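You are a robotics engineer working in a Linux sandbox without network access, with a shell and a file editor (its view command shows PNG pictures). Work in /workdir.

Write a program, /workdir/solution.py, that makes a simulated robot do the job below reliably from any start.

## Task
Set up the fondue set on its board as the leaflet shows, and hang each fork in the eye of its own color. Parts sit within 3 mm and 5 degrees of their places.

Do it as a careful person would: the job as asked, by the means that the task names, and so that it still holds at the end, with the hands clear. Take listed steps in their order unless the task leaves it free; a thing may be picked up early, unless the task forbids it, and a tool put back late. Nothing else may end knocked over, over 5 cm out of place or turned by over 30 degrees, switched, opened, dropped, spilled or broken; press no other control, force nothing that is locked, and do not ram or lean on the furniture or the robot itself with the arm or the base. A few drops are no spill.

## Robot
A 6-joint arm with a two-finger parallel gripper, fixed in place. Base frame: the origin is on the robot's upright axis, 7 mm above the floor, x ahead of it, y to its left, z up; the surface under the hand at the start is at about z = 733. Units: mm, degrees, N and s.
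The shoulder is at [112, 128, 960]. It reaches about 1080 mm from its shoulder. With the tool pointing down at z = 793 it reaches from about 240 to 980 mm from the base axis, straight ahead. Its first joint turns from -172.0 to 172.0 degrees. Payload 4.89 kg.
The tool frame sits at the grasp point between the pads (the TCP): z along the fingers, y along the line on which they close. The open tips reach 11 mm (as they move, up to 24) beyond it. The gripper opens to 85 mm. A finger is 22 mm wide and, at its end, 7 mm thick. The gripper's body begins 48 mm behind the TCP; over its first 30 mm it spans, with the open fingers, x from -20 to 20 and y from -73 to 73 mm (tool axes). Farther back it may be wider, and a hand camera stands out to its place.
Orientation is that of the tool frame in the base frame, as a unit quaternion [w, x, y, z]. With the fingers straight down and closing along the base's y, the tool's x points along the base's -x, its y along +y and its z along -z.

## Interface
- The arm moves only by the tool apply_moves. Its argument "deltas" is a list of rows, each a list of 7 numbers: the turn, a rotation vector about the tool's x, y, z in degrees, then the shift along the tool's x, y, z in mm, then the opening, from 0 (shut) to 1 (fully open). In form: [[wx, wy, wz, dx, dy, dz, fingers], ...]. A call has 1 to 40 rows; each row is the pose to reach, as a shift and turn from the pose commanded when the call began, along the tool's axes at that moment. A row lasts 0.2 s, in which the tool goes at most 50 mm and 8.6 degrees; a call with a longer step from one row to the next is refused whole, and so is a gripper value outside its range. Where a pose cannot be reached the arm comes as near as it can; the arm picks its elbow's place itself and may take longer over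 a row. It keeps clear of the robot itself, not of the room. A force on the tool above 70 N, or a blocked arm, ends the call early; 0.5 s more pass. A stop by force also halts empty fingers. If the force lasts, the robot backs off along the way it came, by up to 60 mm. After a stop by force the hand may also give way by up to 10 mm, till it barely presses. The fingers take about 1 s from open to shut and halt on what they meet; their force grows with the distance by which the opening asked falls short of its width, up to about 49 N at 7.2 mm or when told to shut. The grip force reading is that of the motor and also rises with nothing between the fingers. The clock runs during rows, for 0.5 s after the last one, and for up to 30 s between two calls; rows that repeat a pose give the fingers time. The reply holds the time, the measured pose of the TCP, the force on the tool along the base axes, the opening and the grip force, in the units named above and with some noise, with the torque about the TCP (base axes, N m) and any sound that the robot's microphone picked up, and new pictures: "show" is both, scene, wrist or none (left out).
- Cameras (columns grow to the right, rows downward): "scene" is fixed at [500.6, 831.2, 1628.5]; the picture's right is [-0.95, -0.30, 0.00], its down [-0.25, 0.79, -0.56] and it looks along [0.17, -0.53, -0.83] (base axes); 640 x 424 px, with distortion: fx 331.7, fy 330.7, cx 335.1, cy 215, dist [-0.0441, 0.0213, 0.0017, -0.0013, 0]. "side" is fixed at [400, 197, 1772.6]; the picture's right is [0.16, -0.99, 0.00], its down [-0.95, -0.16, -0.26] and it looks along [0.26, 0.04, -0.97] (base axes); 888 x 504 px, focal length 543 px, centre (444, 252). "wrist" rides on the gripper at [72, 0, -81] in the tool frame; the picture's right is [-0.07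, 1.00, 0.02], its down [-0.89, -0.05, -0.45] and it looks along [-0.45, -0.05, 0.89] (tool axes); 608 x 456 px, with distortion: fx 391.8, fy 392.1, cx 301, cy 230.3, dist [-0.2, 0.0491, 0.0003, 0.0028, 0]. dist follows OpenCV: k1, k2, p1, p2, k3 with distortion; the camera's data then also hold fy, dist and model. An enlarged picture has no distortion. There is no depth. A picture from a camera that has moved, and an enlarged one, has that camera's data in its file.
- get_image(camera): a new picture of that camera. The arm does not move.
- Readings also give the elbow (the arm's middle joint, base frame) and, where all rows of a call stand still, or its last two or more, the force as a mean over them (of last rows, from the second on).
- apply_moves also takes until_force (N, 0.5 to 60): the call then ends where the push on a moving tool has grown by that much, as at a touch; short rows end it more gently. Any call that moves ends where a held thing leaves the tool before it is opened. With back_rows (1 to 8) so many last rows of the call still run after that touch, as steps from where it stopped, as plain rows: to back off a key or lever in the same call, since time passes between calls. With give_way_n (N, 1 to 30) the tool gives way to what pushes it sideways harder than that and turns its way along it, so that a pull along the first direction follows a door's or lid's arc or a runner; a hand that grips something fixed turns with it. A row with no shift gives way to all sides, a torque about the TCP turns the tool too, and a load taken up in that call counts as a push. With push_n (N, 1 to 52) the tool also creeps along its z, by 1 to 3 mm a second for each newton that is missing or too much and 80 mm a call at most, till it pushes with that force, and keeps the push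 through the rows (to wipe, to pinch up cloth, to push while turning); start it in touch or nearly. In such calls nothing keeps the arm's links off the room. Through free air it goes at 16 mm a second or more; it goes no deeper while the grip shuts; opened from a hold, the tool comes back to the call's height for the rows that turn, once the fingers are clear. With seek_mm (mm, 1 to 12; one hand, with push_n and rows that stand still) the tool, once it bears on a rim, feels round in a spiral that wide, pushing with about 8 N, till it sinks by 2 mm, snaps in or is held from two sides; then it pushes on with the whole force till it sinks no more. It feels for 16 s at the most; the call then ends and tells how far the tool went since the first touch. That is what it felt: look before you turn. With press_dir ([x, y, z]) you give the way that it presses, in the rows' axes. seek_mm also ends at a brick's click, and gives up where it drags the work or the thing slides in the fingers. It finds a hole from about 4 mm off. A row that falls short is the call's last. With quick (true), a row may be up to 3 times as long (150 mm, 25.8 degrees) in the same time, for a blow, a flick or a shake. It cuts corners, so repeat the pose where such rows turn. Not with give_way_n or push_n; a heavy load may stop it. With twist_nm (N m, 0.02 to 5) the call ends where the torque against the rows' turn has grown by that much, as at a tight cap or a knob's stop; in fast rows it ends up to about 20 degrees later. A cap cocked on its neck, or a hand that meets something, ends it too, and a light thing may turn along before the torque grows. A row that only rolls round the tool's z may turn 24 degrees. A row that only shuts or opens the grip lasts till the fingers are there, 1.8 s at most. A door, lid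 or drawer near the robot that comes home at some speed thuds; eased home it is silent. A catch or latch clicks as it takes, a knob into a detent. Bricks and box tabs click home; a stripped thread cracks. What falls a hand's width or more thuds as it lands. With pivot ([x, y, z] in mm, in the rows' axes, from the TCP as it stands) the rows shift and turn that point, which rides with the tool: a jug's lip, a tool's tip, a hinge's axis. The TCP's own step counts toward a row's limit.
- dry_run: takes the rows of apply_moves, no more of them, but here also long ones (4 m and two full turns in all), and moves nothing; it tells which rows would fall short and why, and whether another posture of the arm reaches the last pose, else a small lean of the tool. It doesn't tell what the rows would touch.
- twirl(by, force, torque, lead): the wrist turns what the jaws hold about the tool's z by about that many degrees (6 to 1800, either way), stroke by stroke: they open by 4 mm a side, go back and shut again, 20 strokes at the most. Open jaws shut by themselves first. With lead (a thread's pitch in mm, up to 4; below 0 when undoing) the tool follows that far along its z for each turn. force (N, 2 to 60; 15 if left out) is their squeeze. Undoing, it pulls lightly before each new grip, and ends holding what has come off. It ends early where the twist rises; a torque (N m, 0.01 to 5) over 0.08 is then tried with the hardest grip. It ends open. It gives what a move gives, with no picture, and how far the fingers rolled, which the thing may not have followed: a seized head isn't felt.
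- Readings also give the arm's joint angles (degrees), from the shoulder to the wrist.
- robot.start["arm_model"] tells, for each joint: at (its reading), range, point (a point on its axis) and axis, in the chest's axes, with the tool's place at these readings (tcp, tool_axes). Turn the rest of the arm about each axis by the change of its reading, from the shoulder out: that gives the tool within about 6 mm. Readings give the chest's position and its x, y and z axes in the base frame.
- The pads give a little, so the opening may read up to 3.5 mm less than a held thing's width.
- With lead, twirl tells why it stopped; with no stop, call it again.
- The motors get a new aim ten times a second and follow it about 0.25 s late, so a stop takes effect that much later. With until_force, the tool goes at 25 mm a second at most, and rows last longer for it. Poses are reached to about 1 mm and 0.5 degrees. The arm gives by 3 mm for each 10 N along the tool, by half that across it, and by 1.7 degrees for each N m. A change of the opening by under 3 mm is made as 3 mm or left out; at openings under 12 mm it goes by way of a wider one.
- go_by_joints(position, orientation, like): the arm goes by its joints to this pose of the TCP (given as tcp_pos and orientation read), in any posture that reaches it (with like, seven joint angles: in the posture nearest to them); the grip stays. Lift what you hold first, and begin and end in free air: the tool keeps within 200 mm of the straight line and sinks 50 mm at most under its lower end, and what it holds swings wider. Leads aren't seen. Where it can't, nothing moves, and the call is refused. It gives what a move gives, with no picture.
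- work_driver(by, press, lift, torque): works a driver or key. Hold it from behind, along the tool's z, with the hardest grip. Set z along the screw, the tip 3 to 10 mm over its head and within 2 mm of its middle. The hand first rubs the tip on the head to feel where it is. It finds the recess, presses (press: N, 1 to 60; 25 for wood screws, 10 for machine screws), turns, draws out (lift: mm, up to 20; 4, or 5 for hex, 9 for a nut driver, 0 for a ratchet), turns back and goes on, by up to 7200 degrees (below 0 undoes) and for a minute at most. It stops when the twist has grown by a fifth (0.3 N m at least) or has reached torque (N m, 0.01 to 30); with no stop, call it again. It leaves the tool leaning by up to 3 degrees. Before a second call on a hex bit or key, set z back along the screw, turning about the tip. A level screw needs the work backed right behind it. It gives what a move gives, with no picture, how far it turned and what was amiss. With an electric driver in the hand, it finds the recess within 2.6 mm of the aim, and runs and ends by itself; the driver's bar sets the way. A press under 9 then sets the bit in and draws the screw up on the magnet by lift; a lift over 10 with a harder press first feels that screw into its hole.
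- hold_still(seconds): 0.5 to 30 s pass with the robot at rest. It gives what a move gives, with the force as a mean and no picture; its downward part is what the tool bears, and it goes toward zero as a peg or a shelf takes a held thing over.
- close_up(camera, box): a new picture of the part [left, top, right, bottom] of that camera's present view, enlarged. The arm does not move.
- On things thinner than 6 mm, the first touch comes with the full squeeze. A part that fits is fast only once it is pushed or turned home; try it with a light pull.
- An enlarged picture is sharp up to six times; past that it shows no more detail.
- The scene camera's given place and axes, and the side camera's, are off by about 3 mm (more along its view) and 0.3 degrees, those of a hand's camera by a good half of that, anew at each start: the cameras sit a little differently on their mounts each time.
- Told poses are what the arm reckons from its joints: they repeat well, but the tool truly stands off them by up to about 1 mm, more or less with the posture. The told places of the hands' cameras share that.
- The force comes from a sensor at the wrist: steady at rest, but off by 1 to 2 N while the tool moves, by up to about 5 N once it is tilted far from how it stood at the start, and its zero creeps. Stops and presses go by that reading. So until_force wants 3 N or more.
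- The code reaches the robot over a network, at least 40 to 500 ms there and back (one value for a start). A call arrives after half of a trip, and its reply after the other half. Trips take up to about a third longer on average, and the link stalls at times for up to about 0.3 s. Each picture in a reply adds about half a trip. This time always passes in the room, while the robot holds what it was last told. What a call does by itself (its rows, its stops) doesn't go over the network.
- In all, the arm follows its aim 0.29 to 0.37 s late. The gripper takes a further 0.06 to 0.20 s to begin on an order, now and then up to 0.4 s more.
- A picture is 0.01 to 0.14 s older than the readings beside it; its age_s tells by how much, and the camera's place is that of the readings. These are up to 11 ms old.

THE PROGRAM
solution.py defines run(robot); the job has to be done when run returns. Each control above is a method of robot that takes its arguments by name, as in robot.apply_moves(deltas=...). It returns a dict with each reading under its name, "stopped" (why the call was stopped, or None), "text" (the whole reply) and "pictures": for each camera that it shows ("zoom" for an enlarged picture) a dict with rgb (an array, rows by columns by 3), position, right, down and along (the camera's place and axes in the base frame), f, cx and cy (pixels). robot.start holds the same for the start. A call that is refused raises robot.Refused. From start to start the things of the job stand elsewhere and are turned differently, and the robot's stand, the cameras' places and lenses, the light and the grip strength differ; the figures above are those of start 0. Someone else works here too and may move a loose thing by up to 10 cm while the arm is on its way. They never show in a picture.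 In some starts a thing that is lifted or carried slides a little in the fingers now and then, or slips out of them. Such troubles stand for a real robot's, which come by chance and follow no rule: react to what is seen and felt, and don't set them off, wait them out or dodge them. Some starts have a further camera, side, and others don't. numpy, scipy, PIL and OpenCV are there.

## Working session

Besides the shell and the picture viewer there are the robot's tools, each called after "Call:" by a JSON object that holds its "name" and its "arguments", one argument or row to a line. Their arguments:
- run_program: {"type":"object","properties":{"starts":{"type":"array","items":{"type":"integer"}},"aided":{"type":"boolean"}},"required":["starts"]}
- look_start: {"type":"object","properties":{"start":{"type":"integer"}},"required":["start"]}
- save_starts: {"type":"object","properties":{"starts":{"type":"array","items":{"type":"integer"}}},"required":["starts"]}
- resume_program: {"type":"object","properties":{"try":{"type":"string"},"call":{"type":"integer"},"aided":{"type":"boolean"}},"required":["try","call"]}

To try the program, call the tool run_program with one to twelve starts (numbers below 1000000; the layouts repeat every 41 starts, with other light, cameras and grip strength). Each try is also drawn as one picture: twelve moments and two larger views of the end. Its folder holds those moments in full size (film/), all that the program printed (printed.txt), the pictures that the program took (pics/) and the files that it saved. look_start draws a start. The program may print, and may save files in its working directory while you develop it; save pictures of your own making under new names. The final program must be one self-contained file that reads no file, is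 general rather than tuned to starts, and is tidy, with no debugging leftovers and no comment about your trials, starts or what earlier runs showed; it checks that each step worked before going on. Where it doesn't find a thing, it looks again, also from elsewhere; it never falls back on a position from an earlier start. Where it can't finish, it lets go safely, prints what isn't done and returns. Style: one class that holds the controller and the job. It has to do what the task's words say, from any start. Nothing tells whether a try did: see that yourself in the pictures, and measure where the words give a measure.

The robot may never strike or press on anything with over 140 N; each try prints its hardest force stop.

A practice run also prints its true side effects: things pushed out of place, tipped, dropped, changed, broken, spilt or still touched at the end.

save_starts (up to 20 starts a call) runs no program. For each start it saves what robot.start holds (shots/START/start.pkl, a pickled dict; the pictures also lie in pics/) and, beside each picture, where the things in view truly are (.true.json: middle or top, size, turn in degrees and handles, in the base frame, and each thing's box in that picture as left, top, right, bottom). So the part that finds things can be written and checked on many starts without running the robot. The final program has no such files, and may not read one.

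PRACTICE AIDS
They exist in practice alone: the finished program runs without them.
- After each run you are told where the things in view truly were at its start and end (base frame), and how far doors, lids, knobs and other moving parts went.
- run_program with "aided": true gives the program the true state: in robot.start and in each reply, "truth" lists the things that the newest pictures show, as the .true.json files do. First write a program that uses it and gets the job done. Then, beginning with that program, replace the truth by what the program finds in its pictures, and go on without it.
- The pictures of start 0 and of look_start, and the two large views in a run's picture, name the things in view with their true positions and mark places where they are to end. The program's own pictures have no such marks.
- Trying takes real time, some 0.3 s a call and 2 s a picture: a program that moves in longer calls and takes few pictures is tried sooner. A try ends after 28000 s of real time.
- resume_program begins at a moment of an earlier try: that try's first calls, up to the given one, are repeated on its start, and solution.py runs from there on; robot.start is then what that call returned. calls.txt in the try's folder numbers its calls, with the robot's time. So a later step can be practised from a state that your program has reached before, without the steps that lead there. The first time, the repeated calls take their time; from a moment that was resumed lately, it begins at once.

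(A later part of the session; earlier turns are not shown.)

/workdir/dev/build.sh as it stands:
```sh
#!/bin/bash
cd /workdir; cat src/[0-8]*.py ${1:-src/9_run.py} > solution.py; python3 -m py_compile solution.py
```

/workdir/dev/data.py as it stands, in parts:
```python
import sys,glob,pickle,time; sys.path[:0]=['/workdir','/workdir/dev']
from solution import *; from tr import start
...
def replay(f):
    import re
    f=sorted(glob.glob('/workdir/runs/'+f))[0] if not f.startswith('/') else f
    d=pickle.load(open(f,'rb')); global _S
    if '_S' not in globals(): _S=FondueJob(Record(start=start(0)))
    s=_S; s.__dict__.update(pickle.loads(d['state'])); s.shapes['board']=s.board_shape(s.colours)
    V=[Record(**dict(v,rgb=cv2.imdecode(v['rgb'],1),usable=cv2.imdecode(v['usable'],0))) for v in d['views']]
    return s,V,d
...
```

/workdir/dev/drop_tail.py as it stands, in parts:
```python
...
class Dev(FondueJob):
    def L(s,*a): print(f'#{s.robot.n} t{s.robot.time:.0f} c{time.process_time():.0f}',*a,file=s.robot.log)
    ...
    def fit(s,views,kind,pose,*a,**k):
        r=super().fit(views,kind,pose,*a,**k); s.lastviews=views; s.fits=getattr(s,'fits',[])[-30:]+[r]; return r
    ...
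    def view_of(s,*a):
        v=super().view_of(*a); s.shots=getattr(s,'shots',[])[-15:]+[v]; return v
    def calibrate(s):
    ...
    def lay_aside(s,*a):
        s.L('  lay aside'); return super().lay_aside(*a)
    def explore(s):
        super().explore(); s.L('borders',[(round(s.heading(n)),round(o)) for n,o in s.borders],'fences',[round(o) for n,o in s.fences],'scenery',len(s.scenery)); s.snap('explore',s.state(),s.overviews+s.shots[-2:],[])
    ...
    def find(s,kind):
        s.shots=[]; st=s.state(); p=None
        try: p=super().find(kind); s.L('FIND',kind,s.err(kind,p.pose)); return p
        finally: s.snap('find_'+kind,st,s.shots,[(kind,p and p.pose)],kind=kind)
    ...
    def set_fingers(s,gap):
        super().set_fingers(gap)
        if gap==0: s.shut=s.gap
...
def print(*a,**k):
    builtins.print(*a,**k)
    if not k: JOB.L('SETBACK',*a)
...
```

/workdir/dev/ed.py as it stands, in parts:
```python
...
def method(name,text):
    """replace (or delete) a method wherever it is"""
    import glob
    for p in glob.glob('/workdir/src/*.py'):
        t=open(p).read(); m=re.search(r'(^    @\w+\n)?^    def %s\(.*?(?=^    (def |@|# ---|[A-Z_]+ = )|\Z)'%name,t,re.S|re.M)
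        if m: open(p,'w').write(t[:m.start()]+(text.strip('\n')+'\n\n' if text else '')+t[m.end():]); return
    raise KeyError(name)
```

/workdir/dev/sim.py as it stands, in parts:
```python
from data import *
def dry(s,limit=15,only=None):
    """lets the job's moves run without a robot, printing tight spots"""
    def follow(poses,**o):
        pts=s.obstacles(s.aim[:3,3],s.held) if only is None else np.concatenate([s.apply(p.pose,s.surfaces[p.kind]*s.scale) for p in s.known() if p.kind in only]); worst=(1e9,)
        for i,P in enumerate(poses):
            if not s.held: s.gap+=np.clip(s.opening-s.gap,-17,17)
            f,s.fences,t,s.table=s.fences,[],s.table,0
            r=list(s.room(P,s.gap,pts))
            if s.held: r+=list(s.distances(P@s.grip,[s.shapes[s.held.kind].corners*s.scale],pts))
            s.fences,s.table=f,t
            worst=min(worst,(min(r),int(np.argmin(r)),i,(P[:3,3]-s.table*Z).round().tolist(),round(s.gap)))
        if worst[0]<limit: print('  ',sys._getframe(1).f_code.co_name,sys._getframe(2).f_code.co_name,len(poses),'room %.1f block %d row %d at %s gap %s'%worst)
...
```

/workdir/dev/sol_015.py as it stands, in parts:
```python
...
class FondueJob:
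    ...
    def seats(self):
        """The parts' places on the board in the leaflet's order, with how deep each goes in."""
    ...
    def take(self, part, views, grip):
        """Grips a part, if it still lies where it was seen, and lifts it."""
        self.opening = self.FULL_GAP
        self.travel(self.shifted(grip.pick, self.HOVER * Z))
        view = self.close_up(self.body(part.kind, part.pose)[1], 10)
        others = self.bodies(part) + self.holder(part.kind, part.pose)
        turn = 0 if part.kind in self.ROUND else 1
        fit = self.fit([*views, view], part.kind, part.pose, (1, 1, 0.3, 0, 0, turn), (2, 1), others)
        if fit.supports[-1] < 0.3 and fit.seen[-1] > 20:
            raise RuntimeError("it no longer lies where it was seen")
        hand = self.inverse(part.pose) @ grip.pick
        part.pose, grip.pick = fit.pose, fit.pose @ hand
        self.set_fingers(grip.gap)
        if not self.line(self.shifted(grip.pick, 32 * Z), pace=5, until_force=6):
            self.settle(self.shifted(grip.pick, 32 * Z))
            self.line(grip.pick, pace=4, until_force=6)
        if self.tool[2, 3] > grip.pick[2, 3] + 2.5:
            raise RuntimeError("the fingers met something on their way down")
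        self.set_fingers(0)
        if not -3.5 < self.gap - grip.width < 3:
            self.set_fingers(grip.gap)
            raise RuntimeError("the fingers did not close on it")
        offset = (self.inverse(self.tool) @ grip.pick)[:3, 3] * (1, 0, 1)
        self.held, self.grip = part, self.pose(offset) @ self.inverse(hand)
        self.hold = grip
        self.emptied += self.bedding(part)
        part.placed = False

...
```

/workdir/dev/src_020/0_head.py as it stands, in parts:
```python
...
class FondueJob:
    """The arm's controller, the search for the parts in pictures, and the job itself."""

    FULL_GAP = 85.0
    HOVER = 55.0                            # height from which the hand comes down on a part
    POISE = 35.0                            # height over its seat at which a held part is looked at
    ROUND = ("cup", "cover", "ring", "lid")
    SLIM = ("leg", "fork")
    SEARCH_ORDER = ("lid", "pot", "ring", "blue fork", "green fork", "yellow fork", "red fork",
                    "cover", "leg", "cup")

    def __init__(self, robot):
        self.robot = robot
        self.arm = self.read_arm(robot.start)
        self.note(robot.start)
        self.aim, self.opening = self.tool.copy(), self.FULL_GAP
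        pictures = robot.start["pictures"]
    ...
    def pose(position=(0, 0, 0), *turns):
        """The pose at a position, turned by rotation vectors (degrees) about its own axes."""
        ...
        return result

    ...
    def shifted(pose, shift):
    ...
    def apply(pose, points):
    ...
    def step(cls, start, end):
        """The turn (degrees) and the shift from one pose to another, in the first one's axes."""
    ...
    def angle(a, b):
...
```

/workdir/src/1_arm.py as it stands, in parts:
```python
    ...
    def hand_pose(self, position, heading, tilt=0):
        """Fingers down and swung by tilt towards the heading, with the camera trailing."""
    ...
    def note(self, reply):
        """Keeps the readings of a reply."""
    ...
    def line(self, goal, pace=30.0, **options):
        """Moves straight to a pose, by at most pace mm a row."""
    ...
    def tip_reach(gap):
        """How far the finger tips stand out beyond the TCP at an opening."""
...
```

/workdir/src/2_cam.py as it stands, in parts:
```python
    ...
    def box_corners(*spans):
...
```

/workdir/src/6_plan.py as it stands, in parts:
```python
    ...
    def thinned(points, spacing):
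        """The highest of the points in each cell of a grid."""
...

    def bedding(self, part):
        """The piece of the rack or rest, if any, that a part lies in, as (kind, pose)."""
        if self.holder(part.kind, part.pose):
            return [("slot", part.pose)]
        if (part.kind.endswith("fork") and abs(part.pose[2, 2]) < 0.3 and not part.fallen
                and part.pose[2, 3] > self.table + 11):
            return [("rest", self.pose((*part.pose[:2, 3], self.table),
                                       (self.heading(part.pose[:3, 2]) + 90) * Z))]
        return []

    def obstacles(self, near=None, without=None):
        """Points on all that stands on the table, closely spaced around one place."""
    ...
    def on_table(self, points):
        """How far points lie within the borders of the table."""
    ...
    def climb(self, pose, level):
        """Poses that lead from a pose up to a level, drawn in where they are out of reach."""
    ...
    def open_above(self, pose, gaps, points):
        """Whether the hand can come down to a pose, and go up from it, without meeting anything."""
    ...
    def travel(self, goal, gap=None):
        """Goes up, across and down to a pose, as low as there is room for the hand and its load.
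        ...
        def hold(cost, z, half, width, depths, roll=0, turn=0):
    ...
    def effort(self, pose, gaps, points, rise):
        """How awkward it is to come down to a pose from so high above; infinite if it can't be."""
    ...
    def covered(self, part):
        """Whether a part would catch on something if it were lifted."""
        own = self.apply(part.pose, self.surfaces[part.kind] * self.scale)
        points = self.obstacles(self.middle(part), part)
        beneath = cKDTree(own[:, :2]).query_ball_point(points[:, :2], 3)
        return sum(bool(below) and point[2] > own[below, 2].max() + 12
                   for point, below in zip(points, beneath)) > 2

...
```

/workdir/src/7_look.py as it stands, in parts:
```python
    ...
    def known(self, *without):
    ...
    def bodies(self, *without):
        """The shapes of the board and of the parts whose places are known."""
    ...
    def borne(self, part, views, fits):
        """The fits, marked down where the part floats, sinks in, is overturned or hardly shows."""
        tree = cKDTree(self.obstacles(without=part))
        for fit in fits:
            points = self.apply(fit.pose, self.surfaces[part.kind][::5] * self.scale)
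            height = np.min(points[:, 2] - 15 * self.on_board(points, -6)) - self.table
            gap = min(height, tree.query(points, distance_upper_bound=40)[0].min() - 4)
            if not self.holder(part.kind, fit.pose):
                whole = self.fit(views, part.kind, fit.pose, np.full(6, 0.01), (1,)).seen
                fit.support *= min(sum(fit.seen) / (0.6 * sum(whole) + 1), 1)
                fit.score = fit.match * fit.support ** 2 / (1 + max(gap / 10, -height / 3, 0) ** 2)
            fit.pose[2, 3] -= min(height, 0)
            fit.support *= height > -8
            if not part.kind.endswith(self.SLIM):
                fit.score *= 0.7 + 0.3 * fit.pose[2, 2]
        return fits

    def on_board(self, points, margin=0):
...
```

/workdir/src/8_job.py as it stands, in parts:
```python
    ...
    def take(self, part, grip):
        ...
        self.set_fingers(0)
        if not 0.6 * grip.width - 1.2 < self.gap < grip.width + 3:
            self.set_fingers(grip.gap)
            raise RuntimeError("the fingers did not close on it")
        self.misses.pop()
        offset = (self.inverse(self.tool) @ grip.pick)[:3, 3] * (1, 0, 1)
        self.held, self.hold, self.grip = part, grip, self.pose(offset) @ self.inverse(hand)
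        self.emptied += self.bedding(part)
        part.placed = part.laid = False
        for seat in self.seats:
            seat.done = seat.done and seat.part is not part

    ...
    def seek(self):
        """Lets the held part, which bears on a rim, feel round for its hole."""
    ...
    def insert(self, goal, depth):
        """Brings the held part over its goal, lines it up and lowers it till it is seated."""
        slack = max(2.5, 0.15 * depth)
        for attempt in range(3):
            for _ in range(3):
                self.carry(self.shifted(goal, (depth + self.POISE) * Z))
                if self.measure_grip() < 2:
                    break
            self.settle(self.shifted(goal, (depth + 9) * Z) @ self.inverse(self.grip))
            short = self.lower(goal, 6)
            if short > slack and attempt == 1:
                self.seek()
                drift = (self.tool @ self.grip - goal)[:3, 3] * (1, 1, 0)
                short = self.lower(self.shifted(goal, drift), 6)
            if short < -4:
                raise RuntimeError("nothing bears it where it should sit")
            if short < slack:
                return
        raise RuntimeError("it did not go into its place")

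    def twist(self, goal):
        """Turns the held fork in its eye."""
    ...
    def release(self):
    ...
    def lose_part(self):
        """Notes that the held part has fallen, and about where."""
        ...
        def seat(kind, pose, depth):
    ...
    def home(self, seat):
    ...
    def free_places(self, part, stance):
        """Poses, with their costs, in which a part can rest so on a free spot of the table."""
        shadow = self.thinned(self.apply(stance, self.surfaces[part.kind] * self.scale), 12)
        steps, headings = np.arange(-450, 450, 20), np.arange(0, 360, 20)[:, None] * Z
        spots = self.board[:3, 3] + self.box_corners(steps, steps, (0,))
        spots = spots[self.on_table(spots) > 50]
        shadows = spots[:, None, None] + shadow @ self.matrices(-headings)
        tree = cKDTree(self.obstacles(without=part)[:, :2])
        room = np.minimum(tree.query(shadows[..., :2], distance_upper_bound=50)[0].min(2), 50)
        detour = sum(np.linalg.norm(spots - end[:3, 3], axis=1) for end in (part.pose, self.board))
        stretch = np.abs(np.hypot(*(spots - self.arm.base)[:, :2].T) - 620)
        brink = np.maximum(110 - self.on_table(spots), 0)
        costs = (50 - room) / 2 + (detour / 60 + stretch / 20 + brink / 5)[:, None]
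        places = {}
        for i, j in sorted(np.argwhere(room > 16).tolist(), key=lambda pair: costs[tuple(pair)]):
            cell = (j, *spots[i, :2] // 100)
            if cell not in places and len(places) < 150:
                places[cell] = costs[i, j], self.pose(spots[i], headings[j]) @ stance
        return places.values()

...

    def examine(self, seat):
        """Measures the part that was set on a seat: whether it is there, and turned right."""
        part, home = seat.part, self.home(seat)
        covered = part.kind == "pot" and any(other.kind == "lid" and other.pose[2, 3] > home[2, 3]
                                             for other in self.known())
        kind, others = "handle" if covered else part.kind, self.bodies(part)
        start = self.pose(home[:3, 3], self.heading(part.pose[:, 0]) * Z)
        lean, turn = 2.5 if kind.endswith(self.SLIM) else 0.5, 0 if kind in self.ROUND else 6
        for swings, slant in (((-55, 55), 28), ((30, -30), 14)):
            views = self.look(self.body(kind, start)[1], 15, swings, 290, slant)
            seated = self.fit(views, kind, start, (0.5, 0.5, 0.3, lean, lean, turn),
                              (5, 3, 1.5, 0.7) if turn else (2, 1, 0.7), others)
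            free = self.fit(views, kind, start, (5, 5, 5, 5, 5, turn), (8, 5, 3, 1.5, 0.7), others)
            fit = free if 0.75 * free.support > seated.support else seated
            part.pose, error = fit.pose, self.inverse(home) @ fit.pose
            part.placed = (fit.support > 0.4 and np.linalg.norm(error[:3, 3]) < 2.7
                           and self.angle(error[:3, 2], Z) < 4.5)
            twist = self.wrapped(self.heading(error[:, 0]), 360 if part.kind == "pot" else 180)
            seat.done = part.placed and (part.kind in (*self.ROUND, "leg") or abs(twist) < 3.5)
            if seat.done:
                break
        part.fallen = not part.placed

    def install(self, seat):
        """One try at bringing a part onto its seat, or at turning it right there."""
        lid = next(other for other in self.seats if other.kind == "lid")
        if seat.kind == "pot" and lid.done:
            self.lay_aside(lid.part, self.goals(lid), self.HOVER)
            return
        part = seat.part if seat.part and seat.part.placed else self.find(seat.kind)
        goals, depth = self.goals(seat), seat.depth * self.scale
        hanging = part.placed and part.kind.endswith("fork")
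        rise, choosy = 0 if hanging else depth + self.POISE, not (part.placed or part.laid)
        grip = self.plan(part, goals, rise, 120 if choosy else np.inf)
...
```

```bash
cd /workdir && export OMP_NUM_THREADS=1 OPENBLAS_NUM_THREADS=1 && python3 - <<'E'
import sys; sys.path.insert(0,'dev'); from ed import *
open('src/6_plan.py','a').write('''    def touches(self, part):
        """Poses that bring the tips of the shut fingers just over a part, the handiest first."""
        own, points = self.cloud(part), self.obstacles(self.middle(part))
        tips = self.box_corners((-10, 10), (0,), (self.tip_reach(0),))
        found = []
        for top in self.random.choice(self.thinned(own, (6, 6, 1e4)), 4000):
            tilt = self.random.choice(range(-50, 51, 10))
            hand = self.hand_pose((0, 0, 0), self.random.uniform(0, 360), tilt)
            ends = self.apply(hand, tips)
            hand[:3, 3] = top + 4 * Z - ends[ends[:, 2] < ends[:, 2].min() + 1].mean(0)
            found.append((self.effort(hand, 0, points, self.HOVER) + abs(tilt) / 5
                          + np.linalg.norm((top - own.mean(0))[:2]), hand))
        return [hand for cost, hand in sorted(found, key=lambda item: item[0]) if cost < np.inf]

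    def slides(self, part):
        """Level shifts that bring a part further into the open, the most helpful first."""
        own, middle = self.cloud(part), self.middle(part)
        points, tree = self.obstacles(middle, part), cKDTree(own)
        points = points[points[:, 2] > own[:, 2].min() + 3]

        def contacts(shift):
            return np.sum(tree.query(points - shift, distance_upper_bound=3)[0] < 3)

        def openness(shift):
            spot = middle + shift
            room = np.linalg.norm((points - spot)[:, :2], axis=1) - 0.4 * (points - spot)[:, 2]
            stretch = max(np.hypot(*(spot - self.arm.base)[:2]) - 850, 0)
            return min(room.min(), self.on_table(spot), 80) - stretch / 2

        shifts, at_first = [], contacts(0)
        for direction in self.direction(np.arange(0, 360, 15)):
            for shift in np.outer(range(5, 101, 5), direction):
                if (contacts(shift) > at_first + 2
                        or self.on_board(middle, -10) and not self.on_board(middle + shift, -10)):
                    break
                shifts.append(shift)
        return sorted((shift for shift in shifts if openness(shift) > openness(0) + 4),
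                      key=lambda shift: np.linalg.norm(shift) / 10 - openness(shift))

''')
sub('6','''        own = self.apply(part.pose, self.surfaces[part.kind] * self.scale)
        points = self.obstacles(self.middle(part), part)
''','''        own, points = self.cloud(part), self.obstacles(self.middle(part), part)
''')
sub('6','''    def bedding(self, part):''','''    def cloud(self, part, pose=None):
        return self.apply(part.pose if pose is None else pose, self.surfaces[part.kind] * self.scale)

    def bedding(self, part):''')
sub('7','self.apply(fit.pose, self.surfaces[part.kind][::5] * self.scale)','self.cloud(part, fit.pose)[::5]')
sub('8','self.apply(stance, self.surfaces[part.kind] * self.scale)','self.cloud(part, stance)')
sub('8','''    def examine(self, seat):''','''    def drag(self, part):
        """Slides a part into the open under the finger tips; returns whether there was a way."""
        points = self.obstacles(self.middle(part), part)
        for shift, touch in itertools.product(self.slides(part), self.touches(part)[:60]):
            shares = np.linspace(0, 1, int(np.linalg.norm(shift) / 4) + 2)
            way = [self.shifted(touch, share * shift) for share in shares]
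            if (all(self.effort(pose, 0, points, self.HOVER) < np.inf for pose in way[::-2])
                    and self.open_above(touch, 0, points) and self.open_above(way[-1], 0, points)):
                self.travel(self.shifted(touch, 170 * Z), 0)
                self.set_fingers(0)
                self.travel(self.shifted(touch, 20 * Z))
                if not self.line(touch, pace=2, until_force=5):
                    self.press([touch] * 5 + way)
                    part.pose, part.fallen = self.shifted(part.pose, shift), True
                self.rise(self.HOVER)
                return True
        return False

    def lid_on_top(self):
        return any(part.kind == "lid" and part.pose[2, 3] > self.table + 110 for part in self.known())

    def examine(self, seat):''')
sub('8','''        covered = part.kind == "pot" and any(other.kind == "lid" and other.pose[2, 3] > home[2, 3]
                                             for other in self.known())
        kind, others = "handle" if covered else part.kind, self.bodies(part)
''','''        kind = "handle" if part.kind == "pot" and self.lid_on_top() else part.kind
        others = self.bodies(part)
''')
method('seek','''
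    def press(self, poses, **options):
        """Leads the tool through the poses while it presses down lightly."""
        self.follow(poses, push_n=6, press_dir=(-self.aim[2, :3]).tolist(), **options)
        self.aim = self.tool.copy()
''')
sub('8','self.seek()','self.press([self.aim] * 3, seek_mm=5)')
method('install','''
    def free_up(self, part, goals, rise):
        """Does the next best thing for a part on which the hand finds no grip for its goals."""
        tried, part.laid = part.laid, True
        if self.lay_aside(part, goals, rise) or not tried:
            return
        if self.leeway < 10 or not self.drag(part):
            if self.leeway >= 20:
                raise LookupError(f"there is no way to grip the {part.kind}")
            self.leeway += 10

    def install(self, seat):
        """One try at bringing a part onto its seat, or at turning it right there."""
        if seat.kind == "pot" and self.lid_on_top():
            lid = self.seats[self.seats.index(seat) + 1]
            part = lid.part if lid.part.placed else self.find("lid")
            self.free_up(part, self.goals(lid), self.HOVER)
            return
        part = seat.part if seat.part and seat.part.placed else self.find(seat.kind)
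        goals, depth = self.goals(seat), seat.depth * self.scale
        hanging = part.placed and part.kind.endswith("fork")
        rise = 0 if hanging else depth + self.POISE
        grip = self.plan(part, goals, rise, np.inf if part.placed or part.laid else 120)
        if grip is None:
            self.free_up(part, goals, rise)
            return
        self.take(part, grip)
        seat.part, part.laid = part, False
        if hanging:
            self.twist(grip.goal)
        else:
            self.rise(40)
            self.insert(grip.goal, depth)
        self.release()
        part.pose, self.leeway = grip.goal, 0
        self.examine(seat)
''')
sub('8','self.seats[self.seats.index(seat) + 1]','next(other for other in self.seats if other.kind == "lid")')
sub('8','part.placed = part.laid = False','part.placed = False')
sub('8','self.travel(self.shifted(touch, 170 * Z), 0)','self.travel(self.climb(touch, touch[2, 3] + 170)[-1], 0)')
sub('dev/log_tail.py','''    def explore(s):''','''    def drag(s,p):
        a=s.middle(p); r=super().drag(p); s.L('  drag',r,s.middle(p)-a); return r
    def press(s,poses,**o):
        super().press(poses,**o); s.L('  press',(s.tool-poses[-1])[:3,3],'tilt %.0f'%s.angle(s.tool[:3,2],-Z),s.force)
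    def explore(s):''')
sub('dev/log_tail.py','''        v=super().view_of(*a); s.shots=''','''        for w in getattr(s,'shots',[])[:-10]+s.overviews: w.maps={}
        v=super().view_of(*a); s.shots=''')
E
cat > dev/drop_extra.py <<'E'

Base=Dev
class Dev(Base):
    """drops parts on their way, to practise the recovery"""
    KINDS={'leg':.5,'fork':.5,'cup':.3,'cover':.3,'ring':.3,'pot':.3,'lid':.3}
    def take(s,part,grip):
        s.rng=getattr(s,'rng',None) or np.random.default_rng(); super().take(part,grip)
        s.due=not hasattr(part,'dropped') and s.rng.random()<s.KINDS.get(part.kind.split()[-1],0); part.dropped=1
    def rise(s,h):
        if s.held and s.due and s.rng.random()<.25: s.due=0; s.dropnow=.9
        return super().rise(h)
    def carry(s,pose):
        if s.due: s.due=0; s.dropnow=.05
        return super().carry(pose)
    def follow(s,poses,*g,**o):
        if getattr(s,'dropnow',False):
            i=int(s.rng.uniform(s.dropnow,1.0)*len(poses)); a=max(i-30,0); s.dropnow=False
            if a: super().follow(poses[:a])
            P=(poses+[poses[-1]]*6)[a:i+3]
            rows=[np.r_[(*s.step(s.aim,p),0 if j+a<i else min(1,(s.hold.width+14)/85))].tolist() for j,p in enumerate(P)]
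            s.note(s.robot.apply_moves(deltas=rows)); s.aim=s.tool.copy(); s.L('DROP',s.held.kind,i,len(poses),'from',s.tool[:3,3]); s.lose_part()
        return super().follow(poses,*g,**o)
E
cat > dev/drag_extra.py <<'E'

Base2=Dev
class Dev(Base2):
    KINDS={'leg':.7,'fork':.6}
    def plan(s,part,goals,rise,limit=np.inf):
        if not hasattr(part,'dragged') and not part.placed and (part.fallen and part.pose[2,2]<.5 or not part.kind.endswith(s.SLIM)):
            part.dragged=1; s.drag(part); s.skip=True; return None
        return super().plan(part,goals,rise,limit)
    def free_up(s,*a):
        if not getattr(s,'skip',0): super().free_up(*a)
        s.skip=False
E
cat dev/log_tail.py dev/drop_extra.py > dev/drop_tail.py; cat dev/drop_tail.py dev/drag_extra.py > dev/drag_tail.py; dev/build.sh dev/off_tail.py
cat > /tmp/a.py <<'E'
import sys; sys.path.insert(0,'/workdir/dev')
from sim import *
for f,k in (('020_start26/102_find*.pkl','cover'),('020_start12/429_find*.pkl','red fork'),('019_start2/3[6-9]*find_leg.pkl','leg')):
    s,V,d=replay(f); p=[p for p in s.known() if p.kind==k and p.fallen][0]; seat=[x for x in s.seats if x.kind==k and not x.done][0]; goals=s.goals(seat); rise=seat.depth*s.scale+s.POISE
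    dry(s,4); s.take=lambda part,grip:(print('  take %.0f/%.0f w%.0f'%(grip.cost,grip.total,grip.width)),setattr(s,'grip',np.eye(4))); s.put_down=lambda P:None
    for i in range(2):
        t=time.time(); g=s.plan(p,goals,rise); print(f,s.middle(p),'plan',g and g.total,'covered',s.covered(p),'aside',s.lay_aside(p,goals,rise),'%.0fs'%(time.time()-t)); t=time.time()
        if not i: print('  drag',s.drag(p),'%.0fs'%(time.time()-t))
E
python3 /tmp/a.py
```

```text
020_start26/102_find*.pkl [975.47 300.31 741.71] plan None covered False aside False 5sTraceback (most recent call last):
  File "/tmp/a.py", line 8, in <module>
    if not i: print('  drag',s.drag(p),'%.0fs'%(time.time()-t))
                             ~~~~~~^^^
  File "/workdir/solution.py", line 1822, in drag
    self.travel(self.climb(touch, touch[2, 3] + 170)[-1], 0)
    ~~~~~~~~~~~^^^^^^^^^^^^^^^^^^^^^^^^^^^^^^^^^^^^^^^^^^^^^
  File "/workdir/solution.py", line 1066, in travel
    stopped = self.follow(way, gaps)
TypeError: dry.<locals>.follow() takes 1 positional argument but 2 were given
```

```bash
cd /workdir && ls && wc -l src/* && cat dev/sim.py && cat /tmp/a.py
```

```text
__pycache__
dev
pics
runs
shots
solution.py
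src
start0
v
   110 src/0_head.py
   124 src/1_arm.py
   126 src/2_cam.py
   124 src/3_shapes.py
   192 src/4_fit.py
   230 src/5_search.py
   319 src/6_plan.py
   349 src/7_look.py
   367 src/8_job.py
     4 src/9_run.py
  1945 total
from data import *
def dry(s,limit=15,only=None):
    """lets the job's moves run without a robot, printing tight spots"""
    def follow(poses,**o):
        pts=s.obstacles(s.aim[:3,3],s.held) if only is None else np.concatenate([s.apply(p.pose,s.surfaces[p.kind]*s.scale) for p in s.known() if p.kind in only]); worst=(1e9,)
        for i,P in enumerate(poses):
            if not s.held: s.gap+=np.clip(s.opening-s.gap,-17,17)
            f,s.fences,t,s.table=s.fences,[],s.table,0
            r=list(s.room(P,s.gap,pts))
            if s.held: r+=list(s.distances(P@s.grip,[s.shapes[s.held.kind].corners*s.scale],pts))
            s.fences,s.table=f,t
            worst=min(worst,(min(r),int(np.argmin(r)),i,(P[:3,3]-s.table*Z).round().tolist(),round(s.gap)))
        if worst[0]<limit: print('  ',sys._getframe(1).f_code.co_name,sys._getframe(2).f_code.co_name,len(poses),'room %.1f block %d row %d at %s gap %s'%worst)
        s.aim=poses[-1].copy(); s.tool=s.aim.copy()
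    s.follow=follow; s.close_up=lambda *a:None
import sys; sys.path.insert(0,'/workdir/dev')
from sim import *
for f,k in (('020_start26/102_find*.pkl','cover'),('020_start12/429_find*.pkl','red fork'),('019_start2/3[6-9]*find_leg.pkl','leg')):
    s,V,d=replay(f); p=[p for p in s.known() if p.kind==k and p.fallen][0]; seat=[x for x in s.seats if x.kind==k and not x.done][0]; goals=s.goals(seat); rise=seat.depth*s.scale+s.POISE
    dry(s,4); s.take=lambda part,grip:(print('  take %.0f/%.0f w%.0f'%(grip.cost,grip.total,grip.width)),setattr(s,'grip',np.eye(4))); s.put_down=lambda P:None
    for i in range(2):
        t=time.time(); g=s.plan(p,goals,rise); print(f,s.middle(p),'plan',g and g.total,'covered',s.covered(p),'aside',s.lay_aside(p,goals,rise),'%.0fs'%(time.time()-t)); t=time.time()
        if not i: print('  drag',s.drag(p),'%.0fs'%(time.time()-t))
```

```bash
cd /workdir && cat src/0_head.py src/1_arm.py
```

```text
"""Sets up the fondue set on its board and hangs each fork in the eye of its colour.

Poses are 4 x 4 matrices in the base frame (mm). The shapes of the parts are given at their
nominal size; the size of the set at hand is measured on the board.
"""
import itertools
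from types import SimpleNamespace as Record

import cv2
import numpy as np
from scipy import ndimage
from scipy.spatial import cKDTree
from scipy.spatial.transform import Rotation

X, Y, Z = np.eye(3)


class FondueJob:
    """The arm's controller, the search for the parts in pictures, and the job itself."""

    FULL_GAP = 85.0
    HOVER = 55.0                            # height from which the hand comes down on a part
    POISE = 35.0                            # height over its seat at which a held part is looked at
    ROUND = ("cup", "cover", "ring", "lid")
    SLIM = ("leg", "fork")
    SEARCH_ORDER = ("lid", "pot", "ring", "blue fork", "green fork", "yellow fork", "red fork",
                    "cover", "leg", "cup")

    def __init__(self, robot):
        self.robot = robot
        self.arm = self.read_arm(robot.start)
        self.note(robot.start)
        self.aim, self.opening = self.tool.copy(), self.FULL_GAP
        pictures = robot.start["pictures"]
        self.mount = self.inverse(self.tool) @ self.camera_pose(pictures["wrist"])
        self.trim = {camera: np.eye(4) for camera in pictures}
        self.fixed = [camera for camera in pictures if camera != "wrist"]
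        self.shapes = self.all_shapes()
        self.surfaces = self.all_surfaces()
        self.scale, self.table = 0.96, 738.0        # rough until the board is measured
        self.board = self.leaflet = self.held = self.hold = self.grip = None
        self.colours, self.scenery = self.COLOURS, np.zeros((0, 3))
        self.overviews = []
        self.decoys = []                            # poses at which a part was sought in vain
        self.emptied = []                           # pieces of rack and rest whose parts are gone
        self.borders, self.fences = [], []          # planes round the table, and before walls
        self.leeway = 0                             # taken off the margins round rack, rest and walls
        self.random = np.random.default_rng(0)
        self.seats = self.all_seats()
        self.parts = [Record(kind=seat.kind, pose=None, placed=False, fallen=False, laid=False)
                      for seat in self.seats]
        self.misses = []                            # poses of the hand at which a grip failed

    # ------------------------------------------------------------------ poses

    @staticmethod
    def pose(position=(0, 0, 0), *turns):
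        """The pose at a position, turned by rotation vectors (degrees) about its own axes."""
        result = np.eye(4)
        result[:3, 3] = position
        for turn in turns:
            result[:3, :3] = result[:3, :3] @ cv2.Rodrigues(np.radians(turn, dtype=float))[0]
        return result

    @classmethod
    def turn(cls, *turns):
        return cls.pose((0, 0, 0), *turns)

    @staticmethod
    def shifted(pose, shift):
        result = pose.copy()
        result[:3, 3] += shift
        return result

    @staticmethod
    def inverse(pose):
        return np.linalg.inv(pose)

    @staticmethod
    def apply(pose, points):
        return np.asarray(points, float) @ pose[:3, :3].T + pose[:3, 3]

    @classmethod
    def step(cls, start, end):
        """The turn (degrees) and the shift from one pose to another, in the first one's axes."""
        change = cls.inverse(start) @ end
        return Rotation.from_matrix(change[:3, :3]).as_rotvec(degrees=True), change[:3, 3]

    @classmethod
    def between(cls, start, end, share):
        turn, shift = cls.step(start, end)
        return start @ cls.pose(shift * share, turn * share)

    @staticmethod
    def heading(vector):
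        return np.degrees(np.arctan2(vector[1], vector[0]))

    @staticmethod
    def direction(degrees):
        angle = np.radians(degrees)
        return np.stack([np.cos(angle), np.sin(angle), np.zeros_like(angle)], -1)

    @staticmethod
    def wrapped(angle, period=360):
        return (angle + period / 2) % period - period / 2

    @staticmethod
    def angle(a, b):
        return np.degrees(np.arccos(np.clip(np.dot(a, b), -1, 1)))

    # ------------------------------------------------------------------ arm

    def read_arm(self, start):
        """Takes the lengths of the links and the joints' ranges from the arm's model."""
        model = start["arm_model"]
        point, across = np.array(model["point"]), np.array(model["axis"][1])
        tcp, along = np.array(model["tcp"]), np.array(model["axis"][6])
        hand = (tcp - point[5]) @ along
        wrist = tcp - hand * along
        links = [point[3] - point[1], point[4] - point[3], wrist - point[4]]
        upper, fore, offset = (np.linalg.norm(np.cross(link, across)) for link in links)
        return Record(base=point[0] + start["chest position"], upper=upper, fore=fore,
                      offset=offset, hand=hand, aside=(wrist - point[0]) @ across,
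                      limits=np.delete(np.array(model["range"]), 2, 0))

    def joints(self, pose, bend=12):
        """The joint angles for a pose of the tool, elbow up, or None if it is out of reach."""
        arm, along = self.arm, pose[:3, 2]
        wrist = pose[:3, 3] - arm.hand * along - arm.base
        radius = np.hypot(*wrist[:2])
        if radius < 2 * arm.aside:
            return None
        swing = self.heading(wrist) - np.degrees(np.arcsin(arm.aside / radius))
        ahead, across = self.direction(swing), self.direction(swing + 90)
        pitch = np.arctan2(along @ ahead, -along[2])
        axis = -np.cos(pitch) * ahead - np.sin(pitch) * Z
        out, up = wrist @ ahead - arm.offset * np.cos(pitch), wrist[2] + arm.offset * axis[2]
        cosine = (out ** 2 + up ** 2 - arm.upper ** 2 - arm.fore ** 2) / (2 * arm.upper * arm.fore)
        if not -0.9 < cosine < np.cos(np.radians(bend)):
            return None
        elbow = np.arccos(cosine)
        lean = np.arctan2(out, up) - np.arctan2(arm.fore * np.sin(elbow),
                                                arm.upper + arm.fore * cosine)
        roll = np.arctan2(-axis @ pose[:3, 1], axis @ pose[:3, 0])
        angles = np.array([swing, *np.degrees([lean, elbow, lean + elbow + pitch]),
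                           self.angle(across, along), np.degrees(roll)])
        inside = np.all(angles > arm.limits[:, 0] + 1) and np.all(angles < arm.limits[:, 1] - 1)
        return angles if inside and 18 < angles[4] < 162 else None

    def skeleton(self, angles):
        """The tool's pose at these joint angles, and the arm's corners from shoulder to wrist."""
        arm = self.arm
        swing, lean, elbow, pitch, yaw, roll = angles
        frame = self.pose(arm.base, swing * Z, lean * Y)
        corners = list(self.apply(frame, [arm.aside * Y, arm.aside * Y + arm.upper * Z]))
        for link in (self.pose(arm.upper * Z, elbow * Y), self.pose(arm.fore * Z, -pitch * Y),
                     self.pose(arm.aside * Y), self.pose(arm.offset * X, (90 - yaw) * X)):
            frame = frame @ link
            corners.append(frame[:3, 3])
        return frame @ self.pose(-arm.hand * Z, 180 * Y, roll * Z), np.array(corners)

    def bearing(self, point):
        """The direction in which a point lies from the arm's upright axis."""
        return self.heading(point - self.arm.base)

    def hand_pose(self, position, heading, tilt=0):
        """Fingers down and swung by tilt towards the heading, with the camera trailing."""
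        return self.pose(position, heading * Z, (180 - tilt) * Y)

    def drawn_in(self, pose):
        """The pose, moved towards the arm's middle range as far as it takes to reach it."""
        outward = self.direction(self.bearing(pose[:3, 3] - self.arm.hand * pose[:3, 2]))
        far = np.hypot(*(pose[:3, 3] - self.arm.base)[:2]) > 600
        for distance in range(0, 200, 5):
            nearer = self.shifted(pose, outward * (-distance if far else distance))
            if self.joints(nearer, bend=8) is not None:
                return nearer
        return None

    def note(self, reply):
        """Keeps the readings of a reply."""
        w, x, y, z = reply["orientation"]
        self.tool = self.pose(reply["tcp_pos"])
        self.tool[:3, :3] = Rotation.from_quat([x, y, z, w]).as_matrix()
        self.angles = np.delete(np.array(reply["joint angles"], float), 2)
        self.force = np.array(reply.get("mean force", reply["contact_force"]), float)
        self.gap = reply["finger_gap"]

    def follow(self, poses, first_gaps=(), **options):
        """Leads the tool through the poses; returns why it was stopped, or None."""
        gaps = itertools.chain(first_gaps, itertools.repeat(self.opening))
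        for first in range(0, len(poses), 40):
            batch = poses[first:first + 40]
            rows = [np.r_[(*self.step(self.aim, pose), gap / self.FULL_GAP)].tolist()
                    for pose, gap in zip(batch, gaps)]
            reply = self.robot.apply_moves(deltas=rows, **options)
            self.note(reply)
            turn, shift = self.step(batch[-1], self.tool)
            astray = np.linalg.norm(shift) > 8 or np.linalg.norm(turn) > 3
            lost = self.held and (self.gap < 0.6 * self.hold.width - 1.5
                                  or "left the tool" in (reply["stopped"] or ""))
            if reply["stopped"] or astray or lost:
                self.aim = self.tool.copy()
                if lost:
                    self.lose_part()
                return reply["stopped"] or "the arm fell short"
            free = np.linalg.norm(self.force) < 6
            self.aim = self.between(batch[-1], self.tool, 0.3 if free else 0)
        return None

    def line(self, goal, pace=30.0, **options):
        """Moves straight to a pose, by at most pace mm a row."""
        turn, shift = self.step(self.aim, goal)
        count = int(max(np.linalg.norm(shift) / pace, np.linalg.norm(turn) / 7)) + 1
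        return self.follow([self.between(self.aim, goal, (i + 1) / count) for i in range(count)],
                           **options)

    def settle(self, goal, within=0.35):
        """Moves to a pose close by and corrects what the arm's friction leaves over."""
        for _ in range(4):
            self.line(goal, pace=8)
            if np.linalg.norm((self.tool - goal)[:2, 3]) < within:
                break

    def set_fingers(self, gap):
        rows = 3 + int(abs(self.gap - gap) / 17)
        self.opening = float(np.clip(gap, 0, self.FULL_GAP))
        self.follow([self.aim] * rows)

    @staticmethod
    def tip_reach(gap):
        """How far the finger tips stand out beyond the TCP at an opening."""
        return np.sqrt(57.2 ** 2 - (gap / 2 - 5) ** 2) - 32.5
```

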